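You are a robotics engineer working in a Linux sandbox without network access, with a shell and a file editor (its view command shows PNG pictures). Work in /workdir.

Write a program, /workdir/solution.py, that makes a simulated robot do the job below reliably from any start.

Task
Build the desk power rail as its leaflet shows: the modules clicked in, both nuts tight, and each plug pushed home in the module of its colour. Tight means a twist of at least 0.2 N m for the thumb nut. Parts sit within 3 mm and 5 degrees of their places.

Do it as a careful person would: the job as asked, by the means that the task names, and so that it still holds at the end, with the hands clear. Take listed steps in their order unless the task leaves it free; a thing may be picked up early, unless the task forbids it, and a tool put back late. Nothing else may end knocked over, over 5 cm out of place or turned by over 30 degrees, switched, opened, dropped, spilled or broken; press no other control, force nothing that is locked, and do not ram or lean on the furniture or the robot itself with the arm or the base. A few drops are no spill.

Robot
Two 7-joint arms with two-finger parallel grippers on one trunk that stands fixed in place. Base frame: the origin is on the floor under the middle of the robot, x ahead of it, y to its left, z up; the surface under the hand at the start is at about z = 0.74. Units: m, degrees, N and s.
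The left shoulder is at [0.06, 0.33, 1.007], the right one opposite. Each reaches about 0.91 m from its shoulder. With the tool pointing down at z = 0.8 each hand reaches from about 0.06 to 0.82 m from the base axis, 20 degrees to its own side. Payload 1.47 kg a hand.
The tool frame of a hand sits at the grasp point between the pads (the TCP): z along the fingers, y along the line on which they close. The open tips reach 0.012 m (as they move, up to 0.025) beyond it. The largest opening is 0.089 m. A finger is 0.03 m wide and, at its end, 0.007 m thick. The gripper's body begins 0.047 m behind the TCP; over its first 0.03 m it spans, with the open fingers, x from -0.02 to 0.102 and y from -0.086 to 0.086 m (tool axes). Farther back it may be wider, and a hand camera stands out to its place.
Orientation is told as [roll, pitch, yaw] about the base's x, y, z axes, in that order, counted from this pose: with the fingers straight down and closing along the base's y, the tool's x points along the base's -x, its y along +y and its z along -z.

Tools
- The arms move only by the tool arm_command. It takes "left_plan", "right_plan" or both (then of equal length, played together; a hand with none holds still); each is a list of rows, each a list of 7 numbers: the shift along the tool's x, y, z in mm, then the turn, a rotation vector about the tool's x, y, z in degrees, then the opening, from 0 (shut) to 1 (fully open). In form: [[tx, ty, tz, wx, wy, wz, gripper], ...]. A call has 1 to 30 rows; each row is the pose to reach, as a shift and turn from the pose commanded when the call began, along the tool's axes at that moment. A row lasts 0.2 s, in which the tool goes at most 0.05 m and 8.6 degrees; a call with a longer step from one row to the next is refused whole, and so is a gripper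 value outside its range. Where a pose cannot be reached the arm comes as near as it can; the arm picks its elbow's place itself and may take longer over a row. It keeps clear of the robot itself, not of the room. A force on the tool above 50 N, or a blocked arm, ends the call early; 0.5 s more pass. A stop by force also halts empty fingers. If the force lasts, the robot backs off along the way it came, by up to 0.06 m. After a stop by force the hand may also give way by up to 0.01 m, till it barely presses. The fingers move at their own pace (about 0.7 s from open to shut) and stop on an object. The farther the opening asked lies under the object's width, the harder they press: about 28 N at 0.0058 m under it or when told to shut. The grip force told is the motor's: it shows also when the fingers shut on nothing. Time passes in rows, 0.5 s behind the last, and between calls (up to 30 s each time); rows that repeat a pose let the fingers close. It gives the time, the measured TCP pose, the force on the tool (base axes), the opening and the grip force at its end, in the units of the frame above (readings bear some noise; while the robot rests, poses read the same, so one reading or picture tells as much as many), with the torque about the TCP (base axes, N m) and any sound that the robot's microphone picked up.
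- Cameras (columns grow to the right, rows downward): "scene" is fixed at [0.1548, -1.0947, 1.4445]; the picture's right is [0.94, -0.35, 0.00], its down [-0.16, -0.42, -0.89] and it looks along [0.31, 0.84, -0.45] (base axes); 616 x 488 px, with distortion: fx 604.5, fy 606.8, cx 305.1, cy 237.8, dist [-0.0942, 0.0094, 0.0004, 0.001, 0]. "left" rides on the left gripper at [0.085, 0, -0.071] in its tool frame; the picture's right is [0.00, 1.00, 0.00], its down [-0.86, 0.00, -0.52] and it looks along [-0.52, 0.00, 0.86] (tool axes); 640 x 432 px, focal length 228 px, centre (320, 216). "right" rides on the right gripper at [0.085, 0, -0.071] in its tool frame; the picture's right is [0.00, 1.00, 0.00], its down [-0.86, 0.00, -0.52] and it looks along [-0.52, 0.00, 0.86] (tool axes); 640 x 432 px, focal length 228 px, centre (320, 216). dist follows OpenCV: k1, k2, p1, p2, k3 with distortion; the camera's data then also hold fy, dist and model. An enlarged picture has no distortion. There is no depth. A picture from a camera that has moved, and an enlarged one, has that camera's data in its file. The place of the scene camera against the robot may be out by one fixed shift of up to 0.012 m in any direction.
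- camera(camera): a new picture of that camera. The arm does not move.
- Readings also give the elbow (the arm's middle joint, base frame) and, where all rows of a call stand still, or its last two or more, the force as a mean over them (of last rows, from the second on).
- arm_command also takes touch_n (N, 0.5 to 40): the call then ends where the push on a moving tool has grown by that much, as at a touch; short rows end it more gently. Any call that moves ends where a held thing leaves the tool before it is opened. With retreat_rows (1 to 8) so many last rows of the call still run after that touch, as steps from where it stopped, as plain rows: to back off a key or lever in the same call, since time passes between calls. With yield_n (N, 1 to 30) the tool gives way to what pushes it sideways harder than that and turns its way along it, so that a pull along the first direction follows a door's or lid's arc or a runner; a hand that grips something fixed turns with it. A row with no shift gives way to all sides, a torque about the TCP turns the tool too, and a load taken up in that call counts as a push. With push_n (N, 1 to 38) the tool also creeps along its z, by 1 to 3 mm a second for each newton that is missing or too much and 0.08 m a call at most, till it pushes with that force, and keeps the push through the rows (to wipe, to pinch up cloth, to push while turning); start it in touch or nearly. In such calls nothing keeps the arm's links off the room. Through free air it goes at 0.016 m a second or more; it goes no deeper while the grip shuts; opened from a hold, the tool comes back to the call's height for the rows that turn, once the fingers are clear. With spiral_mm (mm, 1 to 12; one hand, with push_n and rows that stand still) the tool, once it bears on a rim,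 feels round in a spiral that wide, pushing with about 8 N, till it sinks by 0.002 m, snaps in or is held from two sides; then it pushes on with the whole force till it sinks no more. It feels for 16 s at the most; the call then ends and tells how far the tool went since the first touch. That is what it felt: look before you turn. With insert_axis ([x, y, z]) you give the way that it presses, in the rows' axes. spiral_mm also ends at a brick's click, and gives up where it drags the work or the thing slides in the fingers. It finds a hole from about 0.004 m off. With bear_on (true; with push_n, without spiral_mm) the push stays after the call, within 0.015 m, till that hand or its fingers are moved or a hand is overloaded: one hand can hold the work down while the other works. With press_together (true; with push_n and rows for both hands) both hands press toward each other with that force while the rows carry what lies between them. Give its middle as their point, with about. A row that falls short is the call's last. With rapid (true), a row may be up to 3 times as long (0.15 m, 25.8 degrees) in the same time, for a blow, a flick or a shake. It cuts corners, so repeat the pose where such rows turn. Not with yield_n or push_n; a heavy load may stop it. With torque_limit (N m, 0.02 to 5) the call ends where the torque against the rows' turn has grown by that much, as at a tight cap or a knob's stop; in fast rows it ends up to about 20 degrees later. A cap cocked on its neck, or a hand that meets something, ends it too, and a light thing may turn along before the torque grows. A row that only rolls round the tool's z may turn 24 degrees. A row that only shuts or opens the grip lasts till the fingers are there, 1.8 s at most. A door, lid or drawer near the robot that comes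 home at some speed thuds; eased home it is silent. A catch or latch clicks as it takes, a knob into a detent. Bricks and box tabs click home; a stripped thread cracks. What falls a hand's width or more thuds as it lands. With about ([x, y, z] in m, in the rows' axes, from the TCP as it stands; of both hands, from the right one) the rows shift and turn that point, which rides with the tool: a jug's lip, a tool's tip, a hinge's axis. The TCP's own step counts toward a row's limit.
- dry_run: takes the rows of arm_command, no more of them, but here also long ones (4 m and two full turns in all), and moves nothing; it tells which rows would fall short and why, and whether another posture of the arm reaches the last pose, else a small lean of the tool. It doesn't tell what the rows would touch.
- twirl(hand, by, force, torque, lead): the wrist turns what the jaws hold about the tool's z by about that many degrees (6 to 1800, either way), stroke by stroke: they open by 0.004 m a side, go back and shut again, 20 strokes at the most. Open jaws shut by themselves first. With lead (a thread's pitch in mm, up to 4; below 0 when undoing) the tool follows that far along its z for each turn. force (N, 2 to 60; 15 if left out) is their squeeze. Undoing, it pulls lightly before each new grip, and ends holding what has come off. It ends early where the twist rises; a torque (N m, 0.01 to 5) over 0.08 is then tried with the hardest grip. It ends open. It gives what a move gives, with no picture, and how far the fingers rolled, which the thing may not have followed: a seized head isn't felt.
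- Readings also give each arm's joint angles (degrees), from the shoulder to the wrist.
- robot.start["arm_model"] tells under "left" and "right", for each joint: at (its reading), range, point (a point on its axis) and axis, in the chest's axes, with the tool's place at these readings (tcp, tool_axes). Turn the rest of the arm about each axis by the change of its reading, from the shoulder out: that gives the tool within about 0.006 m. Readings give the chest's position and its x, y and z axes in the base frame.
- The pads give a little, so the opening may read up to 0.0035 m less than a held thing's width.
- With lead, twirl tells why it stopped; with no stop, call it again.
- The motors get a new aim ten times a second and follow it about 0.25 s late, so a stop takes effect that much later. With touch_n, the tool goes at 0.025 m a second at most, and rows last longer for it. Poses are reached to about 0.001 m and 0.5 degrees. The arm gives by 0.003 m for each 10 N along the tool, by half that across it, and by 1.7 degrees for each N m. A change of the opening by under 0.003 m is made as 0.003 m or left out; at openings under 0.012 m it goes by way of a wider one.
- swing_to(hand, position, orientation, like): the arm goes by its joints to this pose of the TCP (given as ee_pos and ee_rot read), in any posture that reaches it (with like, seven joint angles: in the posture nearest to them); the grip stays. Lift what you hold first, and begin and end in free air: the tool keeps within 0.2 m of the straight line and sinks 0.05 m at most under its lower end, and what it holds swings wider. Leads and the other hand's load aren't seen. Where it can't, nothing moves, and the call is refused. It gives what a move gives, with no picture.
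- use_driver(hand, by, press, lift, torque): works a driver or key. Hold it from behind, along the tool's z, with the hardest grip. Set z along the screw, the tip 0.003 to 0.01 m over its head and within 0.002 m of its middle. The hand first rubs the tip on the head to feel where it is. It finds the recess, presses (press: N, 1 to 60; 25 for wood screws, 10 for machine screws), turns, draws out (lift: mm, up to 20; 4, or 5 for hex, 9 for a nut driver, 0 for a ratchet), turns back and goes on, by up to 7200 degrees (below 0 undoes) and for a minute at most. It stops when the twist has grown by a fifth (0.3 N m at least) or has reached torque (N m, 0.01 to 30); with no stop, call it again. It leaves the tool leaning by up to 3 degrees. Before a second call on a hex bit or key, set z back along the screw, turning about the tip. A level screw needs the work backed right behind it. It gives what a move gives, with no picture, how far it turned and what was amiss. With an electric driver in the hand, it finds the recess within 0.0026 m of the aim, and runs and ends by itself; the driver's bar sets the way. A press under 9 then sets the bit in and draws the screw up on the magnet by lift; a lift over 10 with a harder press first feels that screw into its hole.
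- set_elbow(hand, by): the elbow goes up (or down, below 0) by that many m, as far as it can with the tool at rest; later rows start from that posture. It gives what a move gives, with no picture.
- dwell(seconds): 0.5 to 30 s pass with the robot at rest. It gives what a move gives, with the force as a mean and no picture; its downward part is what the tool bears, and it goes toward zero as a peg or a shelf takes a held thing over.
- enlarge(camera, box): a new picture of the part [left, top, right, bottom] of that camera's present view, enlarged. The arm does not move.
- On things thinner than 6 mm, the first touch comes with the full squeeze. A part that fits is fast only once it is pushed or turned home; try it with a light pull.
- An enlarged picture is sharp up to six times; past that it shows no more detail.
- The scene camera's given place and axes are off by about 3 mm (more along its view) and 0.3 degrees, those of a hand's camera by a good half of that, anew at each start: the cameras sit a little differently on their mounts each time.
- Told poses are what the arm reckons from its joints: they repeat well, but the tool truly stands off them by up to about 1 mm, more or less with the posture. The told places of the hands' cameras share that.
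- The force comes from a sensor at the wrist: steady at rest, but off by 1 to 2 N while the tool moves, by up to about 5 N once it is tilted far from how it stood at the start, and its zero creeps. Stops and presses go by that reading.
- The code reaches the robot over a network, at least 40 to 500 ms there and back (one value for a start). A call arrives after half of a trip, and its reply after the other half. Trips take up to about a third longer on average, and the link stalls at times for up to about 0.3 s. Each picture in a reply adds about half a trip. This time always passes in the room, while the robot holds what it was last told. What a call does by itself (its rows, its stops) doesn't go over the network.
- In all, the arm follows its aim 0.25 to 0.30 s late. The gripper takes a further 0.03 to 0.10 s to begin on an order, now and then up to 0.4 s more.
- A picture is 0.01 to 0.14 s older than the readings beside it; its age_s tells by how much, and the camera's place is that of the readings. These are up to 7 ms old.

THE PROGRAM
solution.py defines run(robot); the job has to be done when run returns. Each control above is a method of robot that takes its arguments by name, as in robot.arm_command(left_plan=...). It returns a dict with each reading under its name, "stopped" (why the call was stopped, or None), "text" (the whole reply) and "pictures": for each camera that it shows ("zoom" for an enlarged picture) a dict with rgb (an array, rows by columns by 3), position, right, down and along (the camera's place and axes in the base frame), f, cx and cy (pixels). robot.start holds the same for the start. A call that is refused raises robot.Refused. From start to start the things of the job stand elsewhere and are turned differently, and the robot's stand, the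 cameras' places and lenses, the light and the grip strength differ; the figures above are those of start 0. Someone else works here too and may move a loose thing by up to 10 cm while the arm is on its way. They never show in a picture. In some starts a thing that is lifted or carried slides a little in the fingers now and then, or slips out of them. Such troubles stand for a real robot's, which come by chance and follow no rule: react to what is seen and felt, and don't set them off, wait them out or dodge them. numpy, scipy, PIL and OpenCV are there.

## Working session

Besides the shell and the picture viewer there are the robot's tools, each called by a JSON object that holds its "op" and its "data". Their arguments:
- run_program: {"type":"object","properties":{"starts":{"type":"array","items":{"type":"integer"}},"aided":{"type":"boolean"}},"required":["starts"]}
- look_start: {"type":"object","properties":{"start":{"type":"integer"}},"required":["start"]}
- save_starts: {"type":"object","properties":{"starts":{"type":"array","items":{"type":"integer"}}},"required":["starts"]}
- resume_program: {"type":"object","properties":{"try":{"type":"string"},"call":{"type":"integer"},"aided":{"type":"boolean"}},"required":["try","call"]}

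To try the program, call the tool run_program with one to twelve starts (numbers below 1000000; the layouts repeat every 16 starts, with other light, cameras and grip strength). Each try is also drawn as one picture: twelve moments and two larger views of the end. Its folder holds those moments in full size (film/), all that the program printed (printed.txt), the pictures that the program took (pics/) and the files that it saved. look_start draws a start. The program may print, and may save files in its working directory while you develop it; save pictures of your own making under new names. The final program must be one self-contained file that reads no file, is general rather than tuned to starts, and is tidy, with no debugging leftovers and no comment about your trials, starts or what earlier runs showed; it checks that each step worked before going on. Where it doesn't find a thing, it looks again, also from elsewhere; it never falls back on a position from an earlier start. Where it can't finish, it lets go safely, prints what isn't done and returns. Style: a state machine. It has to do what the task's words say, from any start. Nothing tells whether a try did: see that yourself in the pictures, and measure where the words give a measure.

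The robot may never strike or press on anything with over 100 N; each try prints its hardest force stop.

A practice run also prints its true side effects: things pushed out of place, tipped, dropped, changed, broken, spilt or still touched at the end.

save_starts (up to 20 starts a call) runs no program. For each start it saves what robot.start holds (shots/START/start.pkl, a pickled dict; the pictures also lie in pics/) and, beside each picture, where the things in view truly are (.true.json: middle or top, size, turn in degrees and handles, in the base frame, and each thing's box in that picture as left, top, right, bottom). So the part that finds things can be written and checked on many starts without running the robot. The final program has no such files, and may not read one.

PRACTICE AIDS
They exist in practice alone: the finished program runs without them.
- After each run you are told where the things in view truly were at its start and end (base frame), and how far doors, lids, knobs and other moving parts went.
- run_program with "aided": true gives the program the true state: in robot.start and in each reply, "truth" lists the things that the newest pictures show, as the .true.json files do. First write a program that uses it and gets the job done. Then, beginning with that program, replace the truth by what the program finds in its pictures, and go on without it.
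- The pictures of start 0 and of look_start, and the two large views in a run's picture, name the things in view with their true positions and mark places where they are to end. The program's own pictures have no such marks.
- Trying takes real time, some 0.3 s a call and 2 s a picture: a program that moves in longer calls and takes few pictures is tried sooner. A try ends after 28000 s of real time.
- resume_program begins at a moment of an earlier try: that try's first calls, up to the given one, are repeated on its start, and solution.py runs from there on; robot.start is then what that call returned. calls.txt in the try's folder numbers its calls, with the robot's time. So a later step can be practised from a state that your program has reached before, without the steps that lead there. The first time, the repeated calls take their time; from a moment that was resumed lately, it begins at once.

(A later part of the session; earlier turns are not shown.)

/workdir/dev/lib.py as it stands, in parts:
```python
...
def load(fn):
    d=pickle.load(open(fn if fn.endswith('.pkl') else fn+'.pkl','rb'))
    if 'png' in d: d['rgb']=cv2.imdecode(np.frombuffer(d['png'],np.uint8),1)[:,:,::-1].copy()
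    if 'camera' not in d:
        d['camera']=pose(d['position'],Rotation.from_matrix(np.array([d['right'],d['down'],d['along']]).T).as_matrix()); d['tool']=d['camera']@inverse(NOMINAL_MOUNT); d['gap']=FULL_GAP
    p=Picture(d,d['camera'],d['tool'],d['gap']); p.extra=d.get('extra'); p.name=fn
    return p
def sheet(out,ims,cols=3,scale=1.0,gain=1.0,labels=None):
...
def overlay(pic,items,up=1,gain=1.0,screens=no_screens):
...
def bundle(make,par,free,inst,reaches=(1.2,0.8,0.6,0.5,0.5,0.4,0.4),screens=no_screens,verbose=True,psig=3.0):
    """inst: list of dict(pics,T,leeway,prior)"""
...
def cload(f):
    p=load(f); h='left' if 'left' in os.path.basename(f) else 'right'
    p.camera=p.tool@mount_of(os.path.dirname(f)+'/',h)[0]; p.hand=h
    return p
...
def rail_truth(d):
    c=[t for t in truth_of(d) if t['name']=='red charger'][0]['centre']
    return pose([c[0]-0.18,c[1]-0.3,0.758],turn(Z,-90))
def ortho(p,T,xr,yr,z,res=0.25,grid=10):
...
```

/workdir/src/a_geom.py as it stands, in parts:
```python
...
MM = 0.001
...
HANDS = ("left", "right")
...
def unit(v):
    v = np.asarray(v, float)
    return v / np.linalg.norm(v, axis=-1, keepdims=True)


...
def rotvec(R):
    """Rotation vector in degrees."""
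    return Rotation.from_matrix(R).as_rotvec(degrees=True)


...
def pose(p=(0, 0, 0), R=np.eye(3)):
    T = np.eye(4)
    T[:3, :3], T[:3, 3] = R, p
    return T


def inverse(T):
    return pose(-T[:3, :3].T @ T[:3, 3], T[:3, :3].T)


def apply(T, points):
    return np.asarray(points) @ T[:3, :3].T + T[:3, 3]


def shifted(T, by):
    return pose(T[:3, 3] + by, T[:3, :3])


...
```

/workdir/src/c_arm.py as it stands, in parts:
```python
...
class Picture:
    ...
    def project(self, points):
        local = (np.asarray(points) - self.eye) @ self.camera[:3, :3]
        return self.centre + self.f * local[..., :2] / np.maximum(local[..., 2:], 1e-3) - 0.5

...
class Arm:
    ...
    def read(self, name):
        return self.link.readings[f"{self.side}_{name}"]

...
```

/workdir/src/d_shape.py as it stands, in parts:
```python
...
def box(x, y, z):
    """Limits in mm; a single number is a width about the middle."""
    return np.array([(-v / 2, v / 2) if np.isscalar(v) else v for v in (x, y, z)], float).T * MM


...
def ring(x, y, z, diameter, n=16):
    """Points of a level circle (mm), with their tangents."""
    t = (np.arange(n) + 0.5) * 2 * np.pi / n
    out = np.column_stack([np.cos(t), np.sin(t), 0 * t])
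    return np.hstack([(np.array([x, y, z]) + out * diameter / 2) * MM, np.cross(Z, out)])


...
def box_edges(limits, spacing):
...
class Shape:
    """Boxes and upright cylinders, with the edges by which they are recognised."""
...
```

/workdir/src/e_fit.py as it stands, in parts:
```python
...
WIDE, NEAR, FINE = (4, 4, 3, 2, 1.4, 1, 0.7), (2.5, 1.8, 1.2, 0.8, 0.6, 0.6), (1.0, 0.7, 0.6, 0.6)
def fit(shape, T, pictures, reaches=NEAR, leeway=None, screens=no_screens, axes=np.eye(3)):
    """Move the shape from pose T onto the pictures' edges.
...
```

View /workdir/view/a.png

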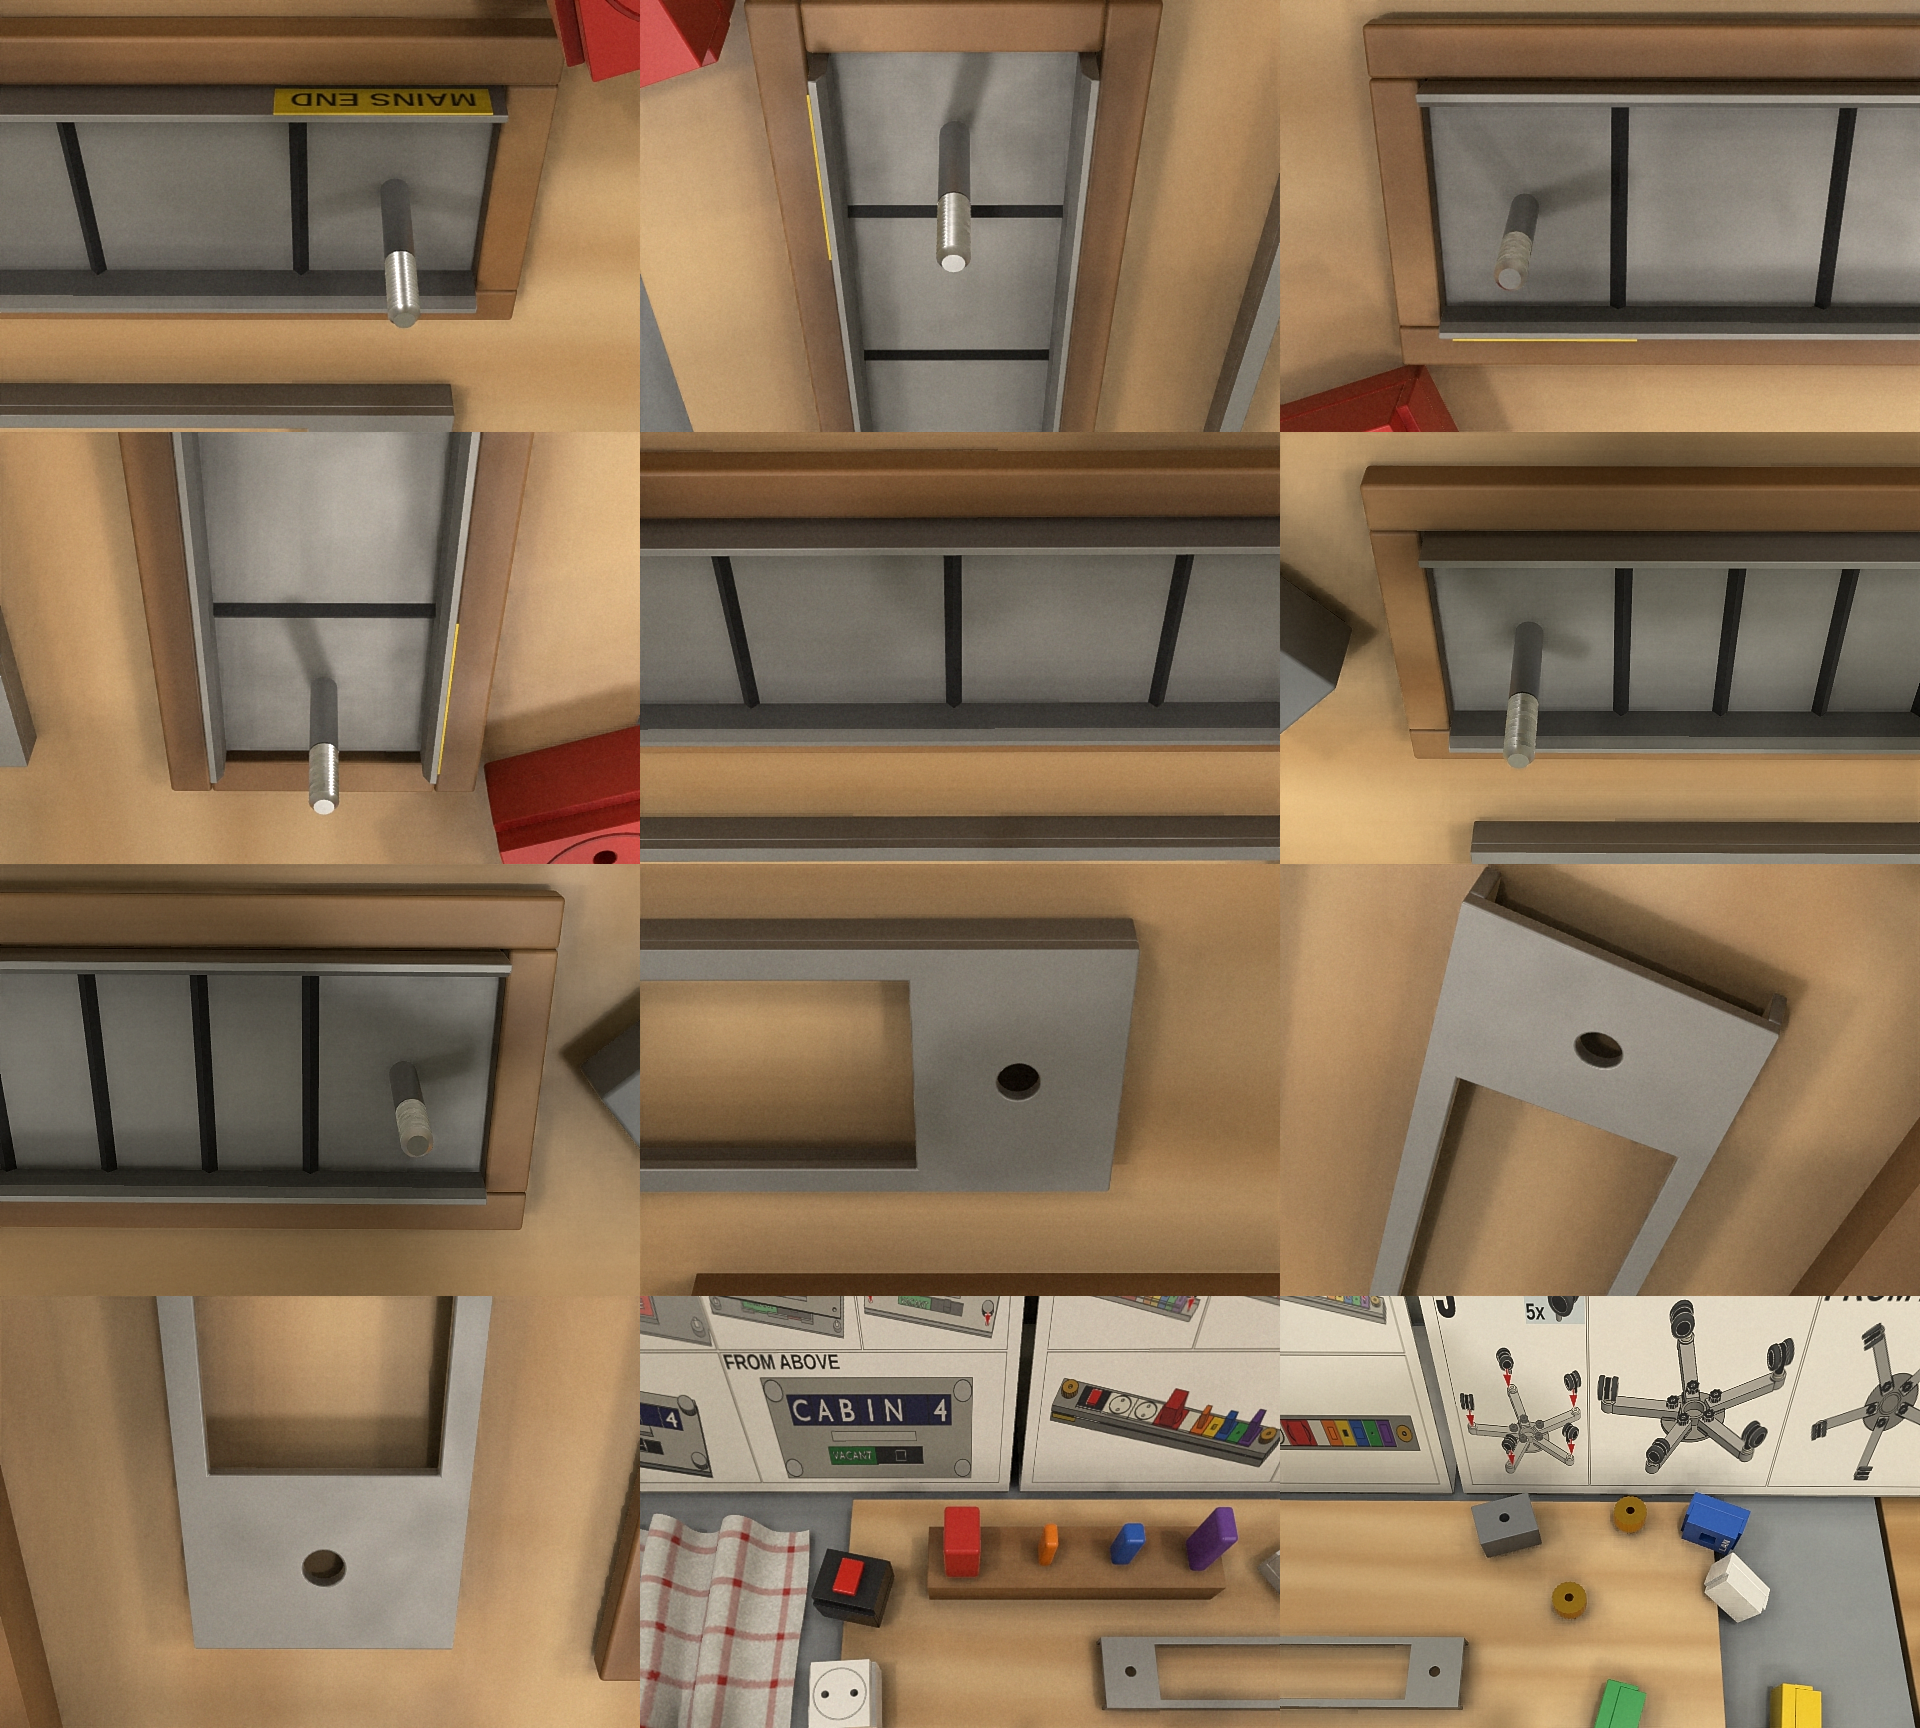

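View /workdir/view/b.png

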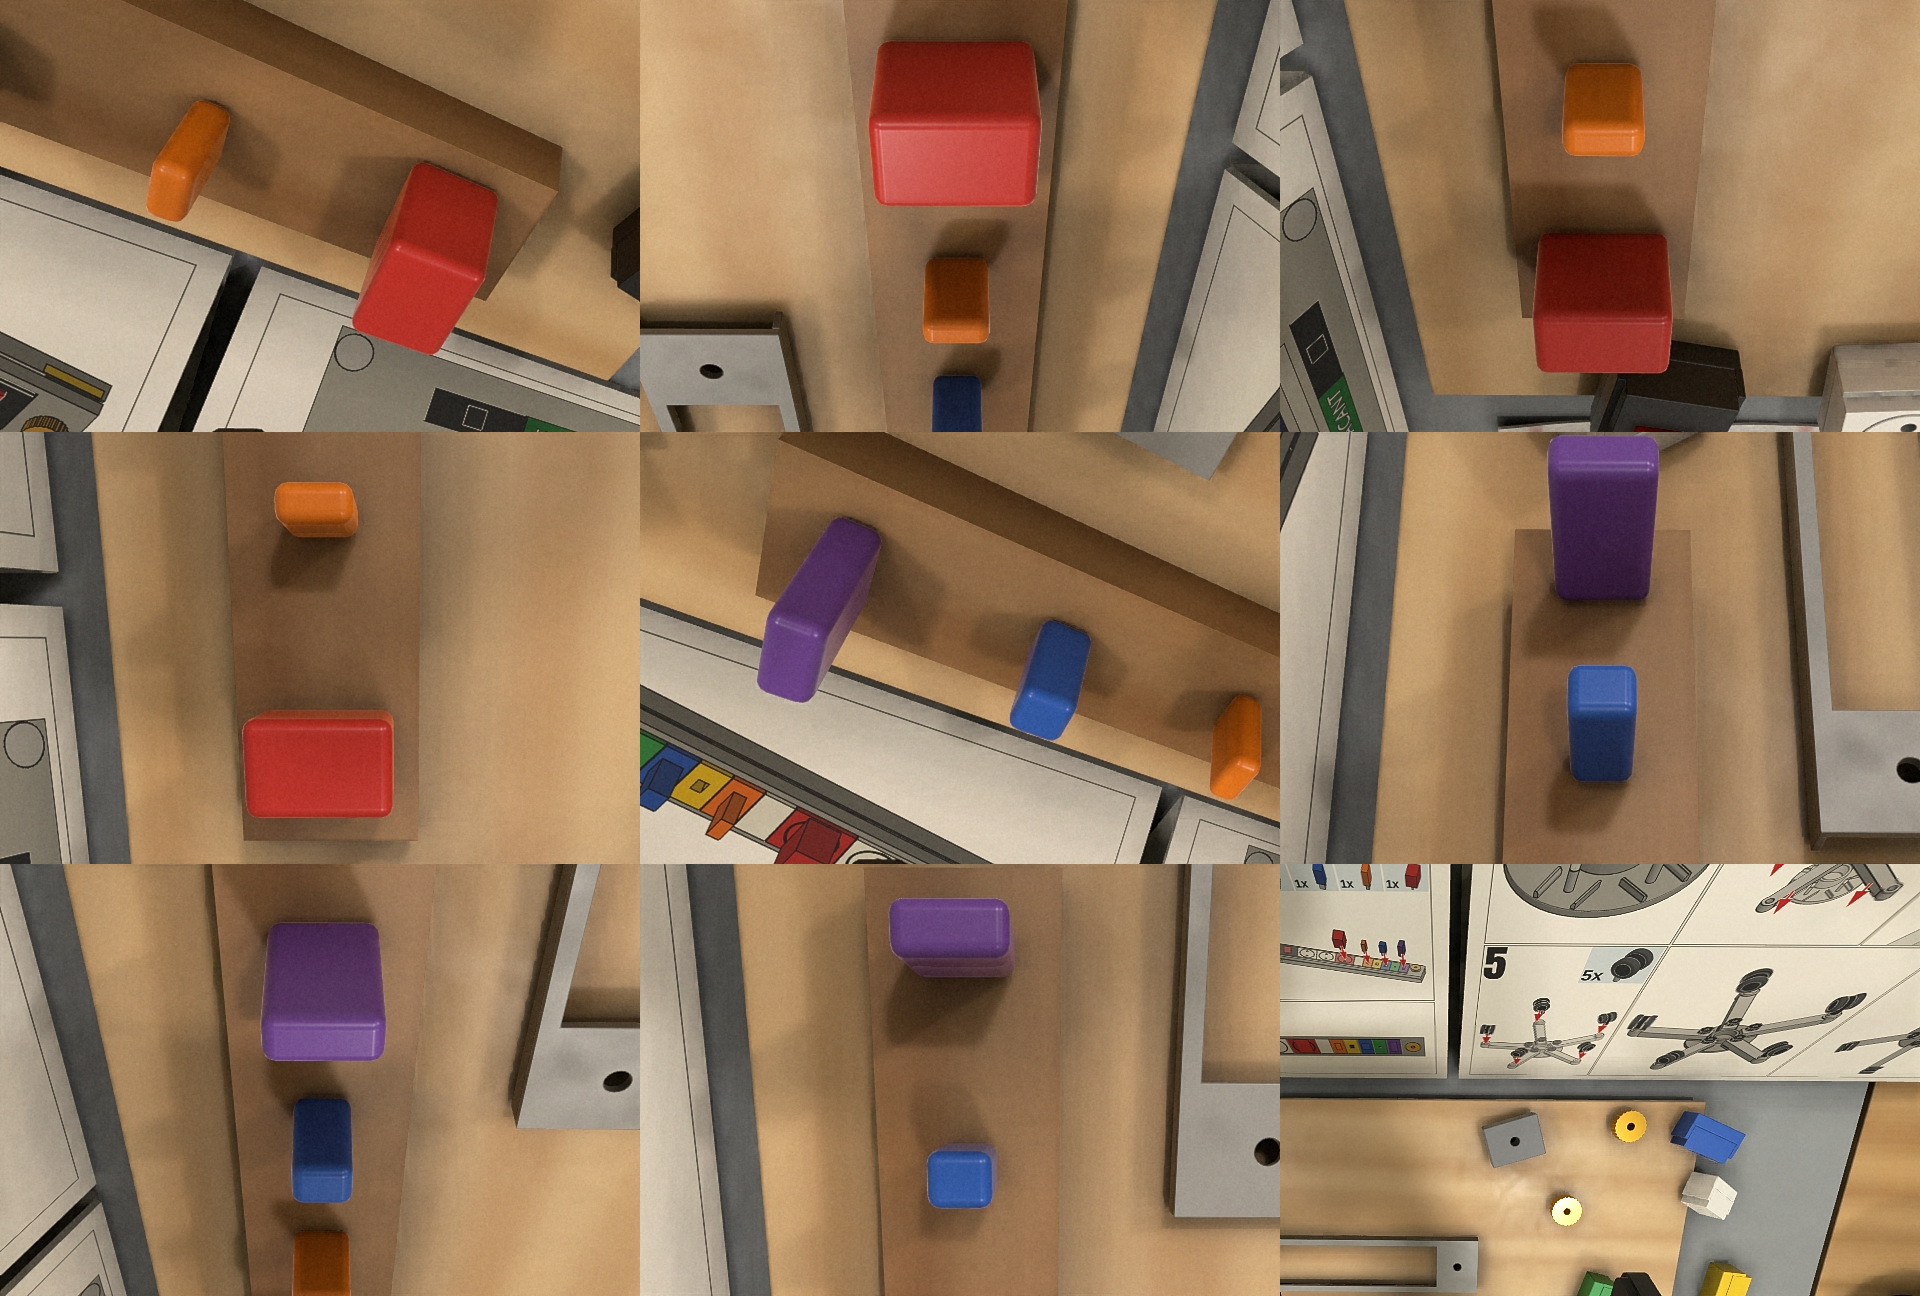

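```bash
cd /workdir && python3 - <<'EOF'
import pickle
for t in pickle.load(open('runs/006_start0/truth.pkl','rb')):
    if t['name'].split()[0] in('red','orange','blue','purple','rail'): print(t)
EOF
cat > dev/t7.py <<'EOF'
exec(open('/workdir/dev/lib.py').read())
import inspect
D=['/workdir/runs/008_start0/','/workdir/runs/008_start25/']
def defaults(f): return {k:v.default for k,v in inspect.signature(f).parameters.items()}
def seg(a,b,n): 
    a,b=np.array(a)*MM,np.array(b)*MM
    return np.hstack([a+np.outer((np.arange(n)+0.5)/n,b-a),np.tile(unit(b-a),(n,1))])
def rail(pw=46,rw=1.7,zf=2.5,wi=23.2,wo=26,wc=24.5,zt=15,zc=13,L=199,fx=210,fy=36.5,fix=200.3,fiy=26.5,fz=6,sx=179,sz=39,sd=6,tipd=4,tz=23):
    m=[]
    for x in [-3.5,-2.5,-1.5,-.5,.5,1,1.5,2,2.5,3,3.5]:
        for s in (-1,1): m.append(seg([x*pw+s*rw,-20,zf],[x*pw+s*rw,20,zf],10))
    for s in (-1,1):
        for y,z in ((wi,zf),(wi,zc),(wc,zt),(wo,zt),(fy,fz),(fy,0),(fiy,fz)): m.append(seg([-195,s*y,z],[195,s*y,z],70))
        for x,z in ((fx,fz),(fix,fz),(fx,0)): m.append(seg([s*x,-22,z],[s*x,22,z],12))
        m.append(ring(s*sx,0,sz,tipd,12)); m.append(ring(s*sx,0,tz,sd,12))
    sh=Shape([box(2*L,(wi,wo),(0,zc)),box(2*L,(-wo,-wi),(0,zc)),box(2*L,(wc,wo),(0,zt)),box(2*L,(-wo,-wc),(0,zt)),box(2*fx,(fiy,fy),(0,fz)),box(2*fx,(-fy,-fiy),(0,fz)),box((fix,fx),2*fy,(0,fz)),box((-fx,-fix),2*fy,(0,fz))],
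        drums=[box((s*sx-sd/2,s*sx+sd/2),sd,(zf,sz-1)) for s in (-1,1)],marks=m,outlined=False,spacing=1.83*MM)
    sh.outlined=True
    return sh
inst=[dict(pics=[cload(f) for f in sorted(glob.glob(d+f'rail_{h}_*'))],T=rail_truth(d),prior=rail_truth(d),leeway=[1,1,1,.3,.1,.2]) for d in D for h in HANDS]
par=defaults(rail)
par=bundle(rail,par,list(par),inst,reaches=(1.5,1.2,1,0.8,0.6,0.5,0.5,0.4,0.4))
for I in inst: E=inverse(I['prior'])@I['T']; print(E[:3,3]/MM,rotvec(E[:3,:3]))
sheet('a',[overlay(p,[(rail(**par),I['T'])],gain=1.2) for I in inst[:2] for p in I['pics'][:3]],3)
EOF
python3 dev/t7.py
```

```text
{'name': 'rail fascia', 'centre': [0.625, 0.065, 0.763], 'size': [0.4, 0.052, 0.011], 'yaw': -90.0, 'tilt': 0, 'foot_top_z': [0.758, 0.769]}
{'name': 'red socket module', 'centre': [0.462, 0.286, 0.772], 'size': [0.045, 0.045, 0.028], 'yaw': -161.0, 'tilt': 0, 'foot_top_z': [0.758, 0.786]}
{'name': 'red charger', 'centre': [0.71, 0.365, 0.787], 'size': [0.024, 0.036, 0.05], 'yaw': -90.0, 'tilt': 0, 'foot_top_z': [0.762, 0.812]}
{'pw': (45.99, 0.03), 'rw': (1.75, 0.03), 'zf': (3.85, 0.19), 'wi': (23.42, 0.04), 'wo': (25.94, 0.03), 'wc': (24.59, 0.04), 'zt': (15.37, 0.18), 'zc': (12.36, 0.2), 'L': (199.0, 3.0), 'fx': (210.27, 0.12), 'fy': (36.61, 0.04), 'fix': (200.51, 0.11), 'fiy': (27.0, 0.06), 'fz': (7.01, 0.2), 'sx': (179.44, 0.16), 'sz': (39.43, 0.41), 'sd': (5.32, 0.15), 'tipd': (3.7, 0.35), 'tz': (23.72, 0.63)} score 0.38
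[ 0.2395  0.0638 -0.8587] [ 0.0108  0.1301 -0.0045]
[-0.0133  0.2359 -0.3661] [ 0.0076 -0.1535 -0.0559]
[-0.1011 -0.033  -0.1596] [-0.0061  0.0719 -0.1367]
[-0.4293 -0.0485 -0.3072] [ 0.0275 -0.1649 -0.1141]
```

View /workdir/view/a.png

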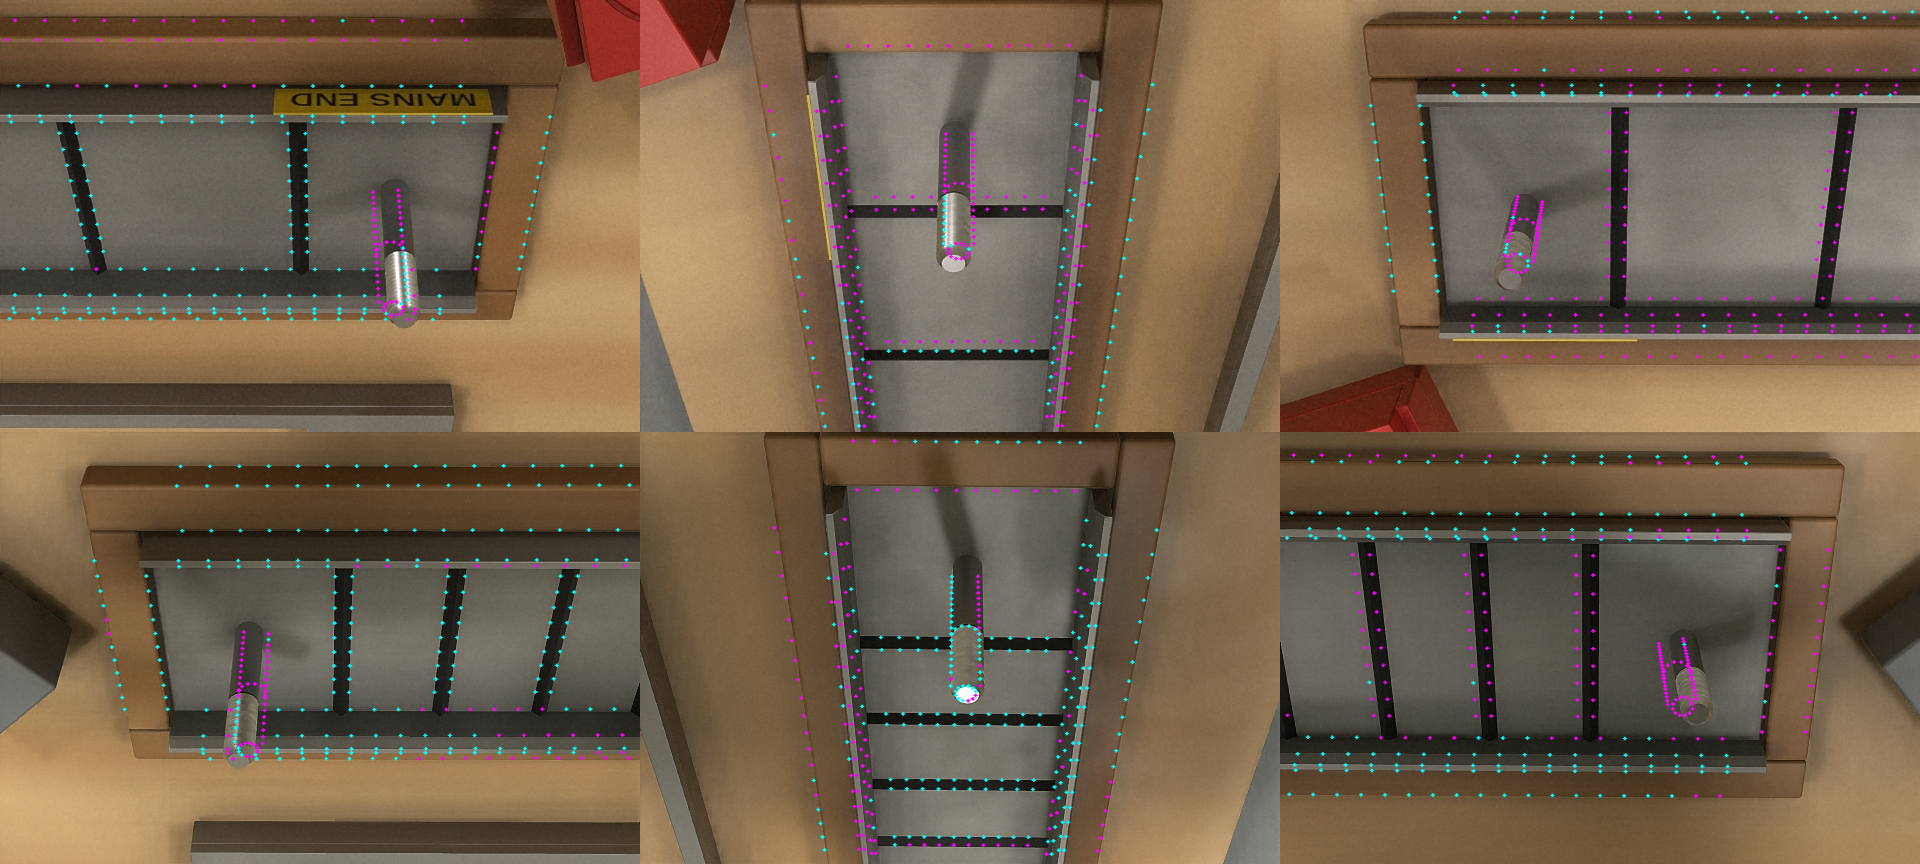

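```bash
cd /workdir && python3 - <<'EOF'
s=open('dev/t7.py').read()
s=s[:s.index('inst=[dict')]
s=s.replace('zf=2.5','zf=3.5').replace('sx=179,sz=39','sx=181,sz=41').replace('tz=23','tz=25').replace('fz=6,','fz=6.5,')
open('dev/models0.py','w').write(s)
EOF
cat > dev/t7.py <<'EOF'
exec(open('/workdir/dev/models0.py').read())
inst=[dict(pics=[cload(f)],T=rail_truth(d),prior=rail_truth(d),leeway=[1,1,1,.2,.2,.2],d=d) for d in D for h in HANDS for f in sorted(glob.glob(d+f'rail_{h}_*'))]
par=defaults(rail)
for I in inst: I['T'],s=max((fit(rail(**par),shifted(I['T'],np.array([dx,dy,0])*MM),I['pics'],NEAR,leeway=[2,2,1,.1,.1,.2]) for dx in (-1,1) for dy in (-1,1)),key=lambda x:x[1])
par=bundle(rail,par,list(par),inst,reaches=(1.2,1,0.8,0.6,0.5,0.5,0.4,0.4,0.4))
for I in inst: E=inverse(I['prior'])@I['T']; p=I['pics'][0]; print(p.name[-24:],'%.2f'%I['score'],E[:3,3]/MM,rotvec(E[:3,:3]))
sheet('a',[overlay(I['pics'][0],[(rail(**par),I['T'])],gain=1.2) for I in inst[:3]+inst[10:13]],3)
EOF
python3 dev/t7.py
```

```text
{'pw': (45.95, 0.04), 'rw': (1.77, 0.02), 'zf': (4.62, 0.13), 'wi': (22.95, 0.03), 'wo': (25.88, 0.03), 'wc': (24.45, 0.03), 'zt': (15.42, 0.12), 'zc': (12.97, 0.14), 'L': (199.0, 3.0), 'fx': (209.92, 0.18), 'fy': (36.86, 0.04), 'fix': (200.62, 0.17), 'fiy': (26.36, 0.05), 'fz': (7.06, 0.14), 'sx': (180.83, 0.15), 'sz': (42.48, 0.16), 'sd': (5.97, 0.07), 'tipd': (3.93, 0.12), 'tz': (26.96, 0.21)} score 0.80
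8_start0/rail_left_0.pkl 0.79 [-0.1664 -0.4989 -0.122 ] [-0.0092  0.0504 -0.0026]
8_start0/rail_left_1.pkl 0.77 [ 0.9008 -0.8319  0.6323] [ 0.0055  0.0051 -0.0099]
8_start0/rail_left_2.pkl 0.78 [ 0.576  -1.4987  0.4862] [-0.0418 -0.0587 -0.0242]
8_start0/rail_left_3.pkl 0.78 [-0.1961 -1.2751  0.2378] [-0.0696  0.0535  0.0396]
8_start0/rail_left_4.pkl 0.74 [ 0.5285 -1.1814  0.0471] [-0.0368 -0.0008  0.0065]
8_start0/rail_left_5.pkl 0.80 [-0.7811 -0.7407 -0.1377] [ 0.0031  0.0661 -0.0042]
8_start0/rail_left_6.pkl 0.75 [ 0.7553 -0.904   0.6095] [ 0.0047 -0.0321 -0.0113]
8_start0/rail_left_7.pkl 0.79 [ 0.3652 -1.4103  0.2179] [-0.0246 -0.0533 -0.0689]
8_start0/rail_left_8.pkl 0.78 [-0.3803 -1.1776  0.285 ] [-0.0288  0.0136  0.0248]
8_start0/rail_left_9.pkl 0.81 [ 0.3077 -1.3243  0.1257] [-0.0126  0.0052 -0.0527]
_start0/rail_right_0.pkl 0.80 [0.1265 0.7046 0.0423] [ 0.0409  0.104  -0.0692]
_start0/rail_right_1.pkl 0.77 [ 0.1666 -0.2013 -0.6882] [-0.0772  0.0117 -0.0651]
_start0/rail_right_2.pkl 0.78 [ 1.2749  0.0635 -0.932 ] [-0.0051 -0.0523 -0.1655]
_start0/rail_right_3.pkl 0.78 [ 0.8621  0.4995 -0.1913] [ 0.0524 -0.0275 -0.0414]
_start0/rail_right_4.pkl 0.80 [ 1.3044  0.7125 -0.3263] [ 0.0209  0.0129 -0.0418]
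_start0/rail_right_5.pkl 0.81 [-0.021   0.4671 -0.4811] [ 0.0101  0.1411 -0.073 ]
_start0/rail_right_6.pkl 0.80 [ 0.2913 -0.0296 -0.7043] [-0.0352  0.0151 -0.0563]
_start0/rail_right_7.pkl 0.84 [ 1.1391  0.0077 -0.974 ] [-0.0076 -0.1026 -0.2038]
_start0/rail_right_8.pkl 0.81 [ 0.8262  0.6748 -0.5779] [ 0.0353 -0.0216 -0.0629]
_start0/rail_right_9.pkl 0.85 [ 1.039   0.7219 -0.7338] [ 0.0199  0.0326 -0.0727]
_start25/rail_left_0.pkl 0.81 [-0.4514  0.8477  0.6871] [ 0.0066 -0.0178  0.0279]
_start25/rail_left_1.pkl 0.80 [-0.4647  1.0719  0.4879] [0.0468 0.0785 0.0687]
_start25/rail_left_2.pkl 0.85 [-0.1819  0.7283  0.6324] [0.0368 0.0511 0.003 ]
_start25/rail_left_3.pkl 0.84 [-0.1723  0.7558  0.6457] [0.0345 0.0932 0.0295]
_start25/rail_left_4.pkl 0.79 [-0.743   0.9304  0.6507] [0.034  0.0396 0.0248]
_start25/rail_left_5.pkl 0.81 [-0.5584  0.9311  0.8373] [ 0.0094 -0.0562  0.0842]
_start25/rail_left_6.pkl 0.80 [-0.122   1.0283  0.7792] [0.0372 0.0419 0.0852]
_start25/rail_left_7.pkl 0.86 [-0.0125  0.5238  0.7701] [0.0405 0.043  0.0607]
_start25/rail_left_8.pkl 0.80 [-0.2541  0.608   0.6895] [0.0167 0.0075 0.0488]
_start25/rail_left_9.pkl 0.85 [-0.5416  0.9317  0.6193] [0.0233 0.018  0.0462]
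start25/rail_right_0.pkl 0.80 [-0.2428 -0.0565  0.151 ] [ 0.004   0.0434 -0.0302]
start25/rail_right_1.pkl 0.73 [-1.1522 -1.1476  0.7033] [-0.0764  0.0883  0.0014]
start25/rail_right_2.pkl 0.79 [-0.5561 -1.5391  0.1998] [-0.0594  0.0069 -0.0399]
start25/rail_right_3.pkl 0.79 [-0.1133 -0.7797 -0.0123] [-0.0262 -0.0278  0.0076]
start25/rail_right_4.pkl 0.78 [-0.3622 -0.2457  0.01  ] [ 0.0165 -0.0083 -0.0304]
start25/rail_right_5.pkl 0.80 [-0.5051 -0.068  -0.1133] [ 0.0004  0.0848 -0.0374]
start25/rail_right_6.pkl 0.77 [-1.2838 -1.3472  0.4794] [-0.0439  0.0798  0.0501]
start25/rail_right_7.pkl 0.84 [-0.1835 -1.4753 -0.0341] [-0.0602  0.0063 -0.012 ]
start25/rail_right_8.pkl 0.82 [-0.0757 -0.8164 -0.0422] [ 0.0006 -0.03    0.0654]
start25/rail_right_9.pkl 0.83 [-0.4053 -0.6198 -0.19  ] [ 0.0135  0.0102 -0.0207]
```

View /workdir/view/a.png

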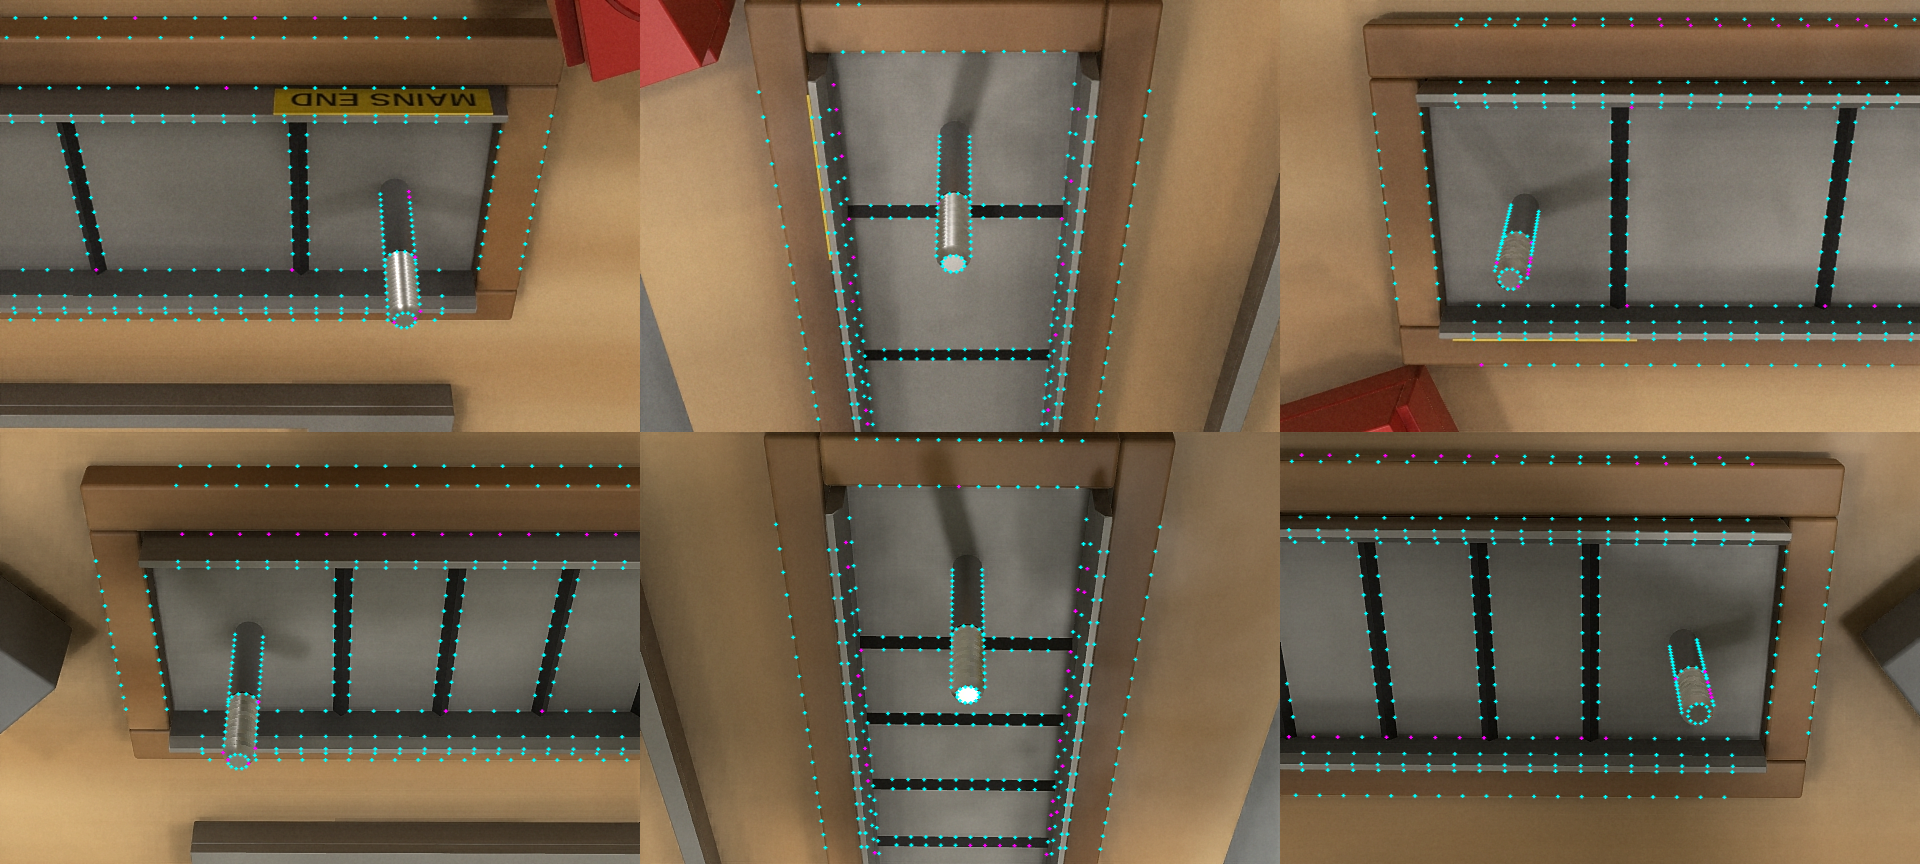

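```bash
cd /workdir && cat >> dev/models0.py <<'EOF'
def fascia(L=200,W=26,h=11,t=3,wx=161,wy=20.3,hx=181,hd=7.5,li=23):
    return Shape([box(2*L,(wy,W),(h-t,h)),box(2*L,(-W,-wy),(h-t,h)),box(2*L,(li,W),(0,h-t)),box(2*L,(-W,-li),(0,h-t)),box((wx,L),2*W,(h-t,h)),box((-L,-wx),2*W,(h-t,h))],outlined=False,
      marks=[seg([-195,s*y,z],[195,s*y,z],80) for s in (-1,1) for y,z in ((W,h),(W,0))]+[seg([-155,s*wy,h],[155,s*wy,h],80) for s in (-1,1)]
       +[seg([s*x,-18,z],[s*x,18,z],16) for s in (-1,1) for x,z in ((L,h),(wx,h),(L,h-t),(wx,h-t))]+[ring(s*hx,0,h,hd) for s in (-1,1)])
EOF
cat > dev/t8.py <<'EOF'
exec(open('/workdir/dev/models0.py').read())
inst=[]
for d in D:
  for h in HANDS:
    for f in sorted(glob.glob(d+f'fascia_{h}_*')):
        T=rail_truth(d)@pose([0,0.095,0]); inst.append(dict(pics=[cload(f)],T=T,prior=T,leeway=[1,1,1,.2,.2,.2]))
par=defaults(fascia)
for I in inst: I['T'],s=max((fit(fascia(**par),shifted(I['T'],np.array([dx,dy,0])*MM),I['pics'],NEAR,leeway=[2,2,1,.1,.1,.2]) for dx in (-1,1) for dy in (-1,1)),key=lambda x:x[1])
par=bundle(fascia,par,list(par),inst,reaches=(1.2,1,0.8,0.6,0.5,0.5,0.4,0.4,0.4))
print(np.mean([(inverse(I['prior'])@I['T'])[:3,3]/MM for I in inst],0))
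ims=[overlay(I['pics'][0],[(fascia(**par),I['T'])],gain=1.2) for I in inst[:3]]
# plugs: rounded boxes -> silhouettes
def rounded(w,l,z0,z1,r=2.0):
    sh=Shape([box(w,l,(z0,z1))],outlined=False); core=box(w-2*r,l-2*r,(z0+r,z1-r)); E=box_edges(box(10,10,(0,10)),1*MM)
    E[:,:3]=core[0]+(E[:,:3]-box(10,10,(0,10))[0])/0.01*(core[1]-core[0])
    def edges(eye):
        P,t=E[:,:3],E[:,3:]; n=unit(np.cross(t,eye-P)); out=np.sign(P-core.mean(0))*(1-np.abs(t))
        n*=np.sign((n*out).sum(1,keepdims=True)); ok=(n*out>-1e-6).all(1)
        Q=P+n*r*MM; Q[~ok]=[0,0,-5]
        return np.hstack([Q,t])
    sh.edges=edges; sh.hides=lambda e,p,g=0: p[:,2]<-1
    return sh
def holder(x0=-325,x1=-110,W=25,h=20): return Shape([box((x0,x1),2*W,(0,h))],spacing=(x1-x0)/60*MM*1.0)
pl={}
for name,x,p0 in (('red',-300,dict(w=24,l=36,z0=20,z1=54)),('orange',-240,dict(w=8,l=18,z0=20,z1=46)),('blue',-185,dict(w=13,l=15,z0=20,z1=48)),('purple',-130,dict(w=12,l=26,z0=20,z1=60))):
    inst=[]
    for d in D:
        T=rail_truth(d)@pose([x*MM,0.18,0])
        for f in sorted(glob.glob(d+'plugs_*')):
            p=cload(f); uv=p.project(apply(T,[0,0,0.035]))
            if (uv>60).all() and (uv<p.size-60).all(): inst.append(dict(pics=[p],T=T,prior=T,leeway=[.8,.8,.5,.1,.1,.2]))
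    pl[name]=bundle(rounded,p0,list(p0),inst,reaches=(3,3,2,1.5,1.2,1,0.8,0.6,0.5,0.5))
    ims+=[overlay(I['pics'][0],[(rounded(**pl[name]),I['T'])],gain=1.2) for I in inst[:1]]
d=D[0]; T=rail_truth(d)
ims.append(ortho(cload(d+'wide_left_2'),T,(-480,-96),(40,300),0,0.6,20))
ims.append(ortho(cload(d+'wide_left_2'),T,(-480,-96),(40,300),20,0.6,20))
sheet('a',ims,3)
EOF
python3 dev/t8.py
```

```text
{'L': (199.81, 0.27), 'W': (25.91, 0.06), 'h': (10.66, 0.2), 't': (2.7, 0.17), 'wx': (160.71, 0.28), 'wy': (20.39, 0.06), 'hx': (181.04, 0.27), 'hd': (7.93, 0.1), 'li': (23.0, 3.0)} score 0.74
[ 0.002  -0.0004  0.0688]
{'w': (23.56, 0.23), 'l': (35.24, 0.21), 'z0': (19.66, 0.51), 'z1': (54.44, 0.46)} score 0.56
{'w': (8.44, 0.27), 'l': (17.42, 0.16), 'z0': (19.68, 0.47), 'z1': (46.74, 0.45)} score 0.51
{'w': (13.6, 0.21), 'l': (15.55, 0.18), 'z0': (19.76, 0.51), 'z1': (48.9, 0.48)} score 0.54
{'w': (11.59, 0.2), 'l': (25.61, 0.19), 'z0': (19.89, 0.49), 'z1': (59.58, 0.52)} score 0.55
```

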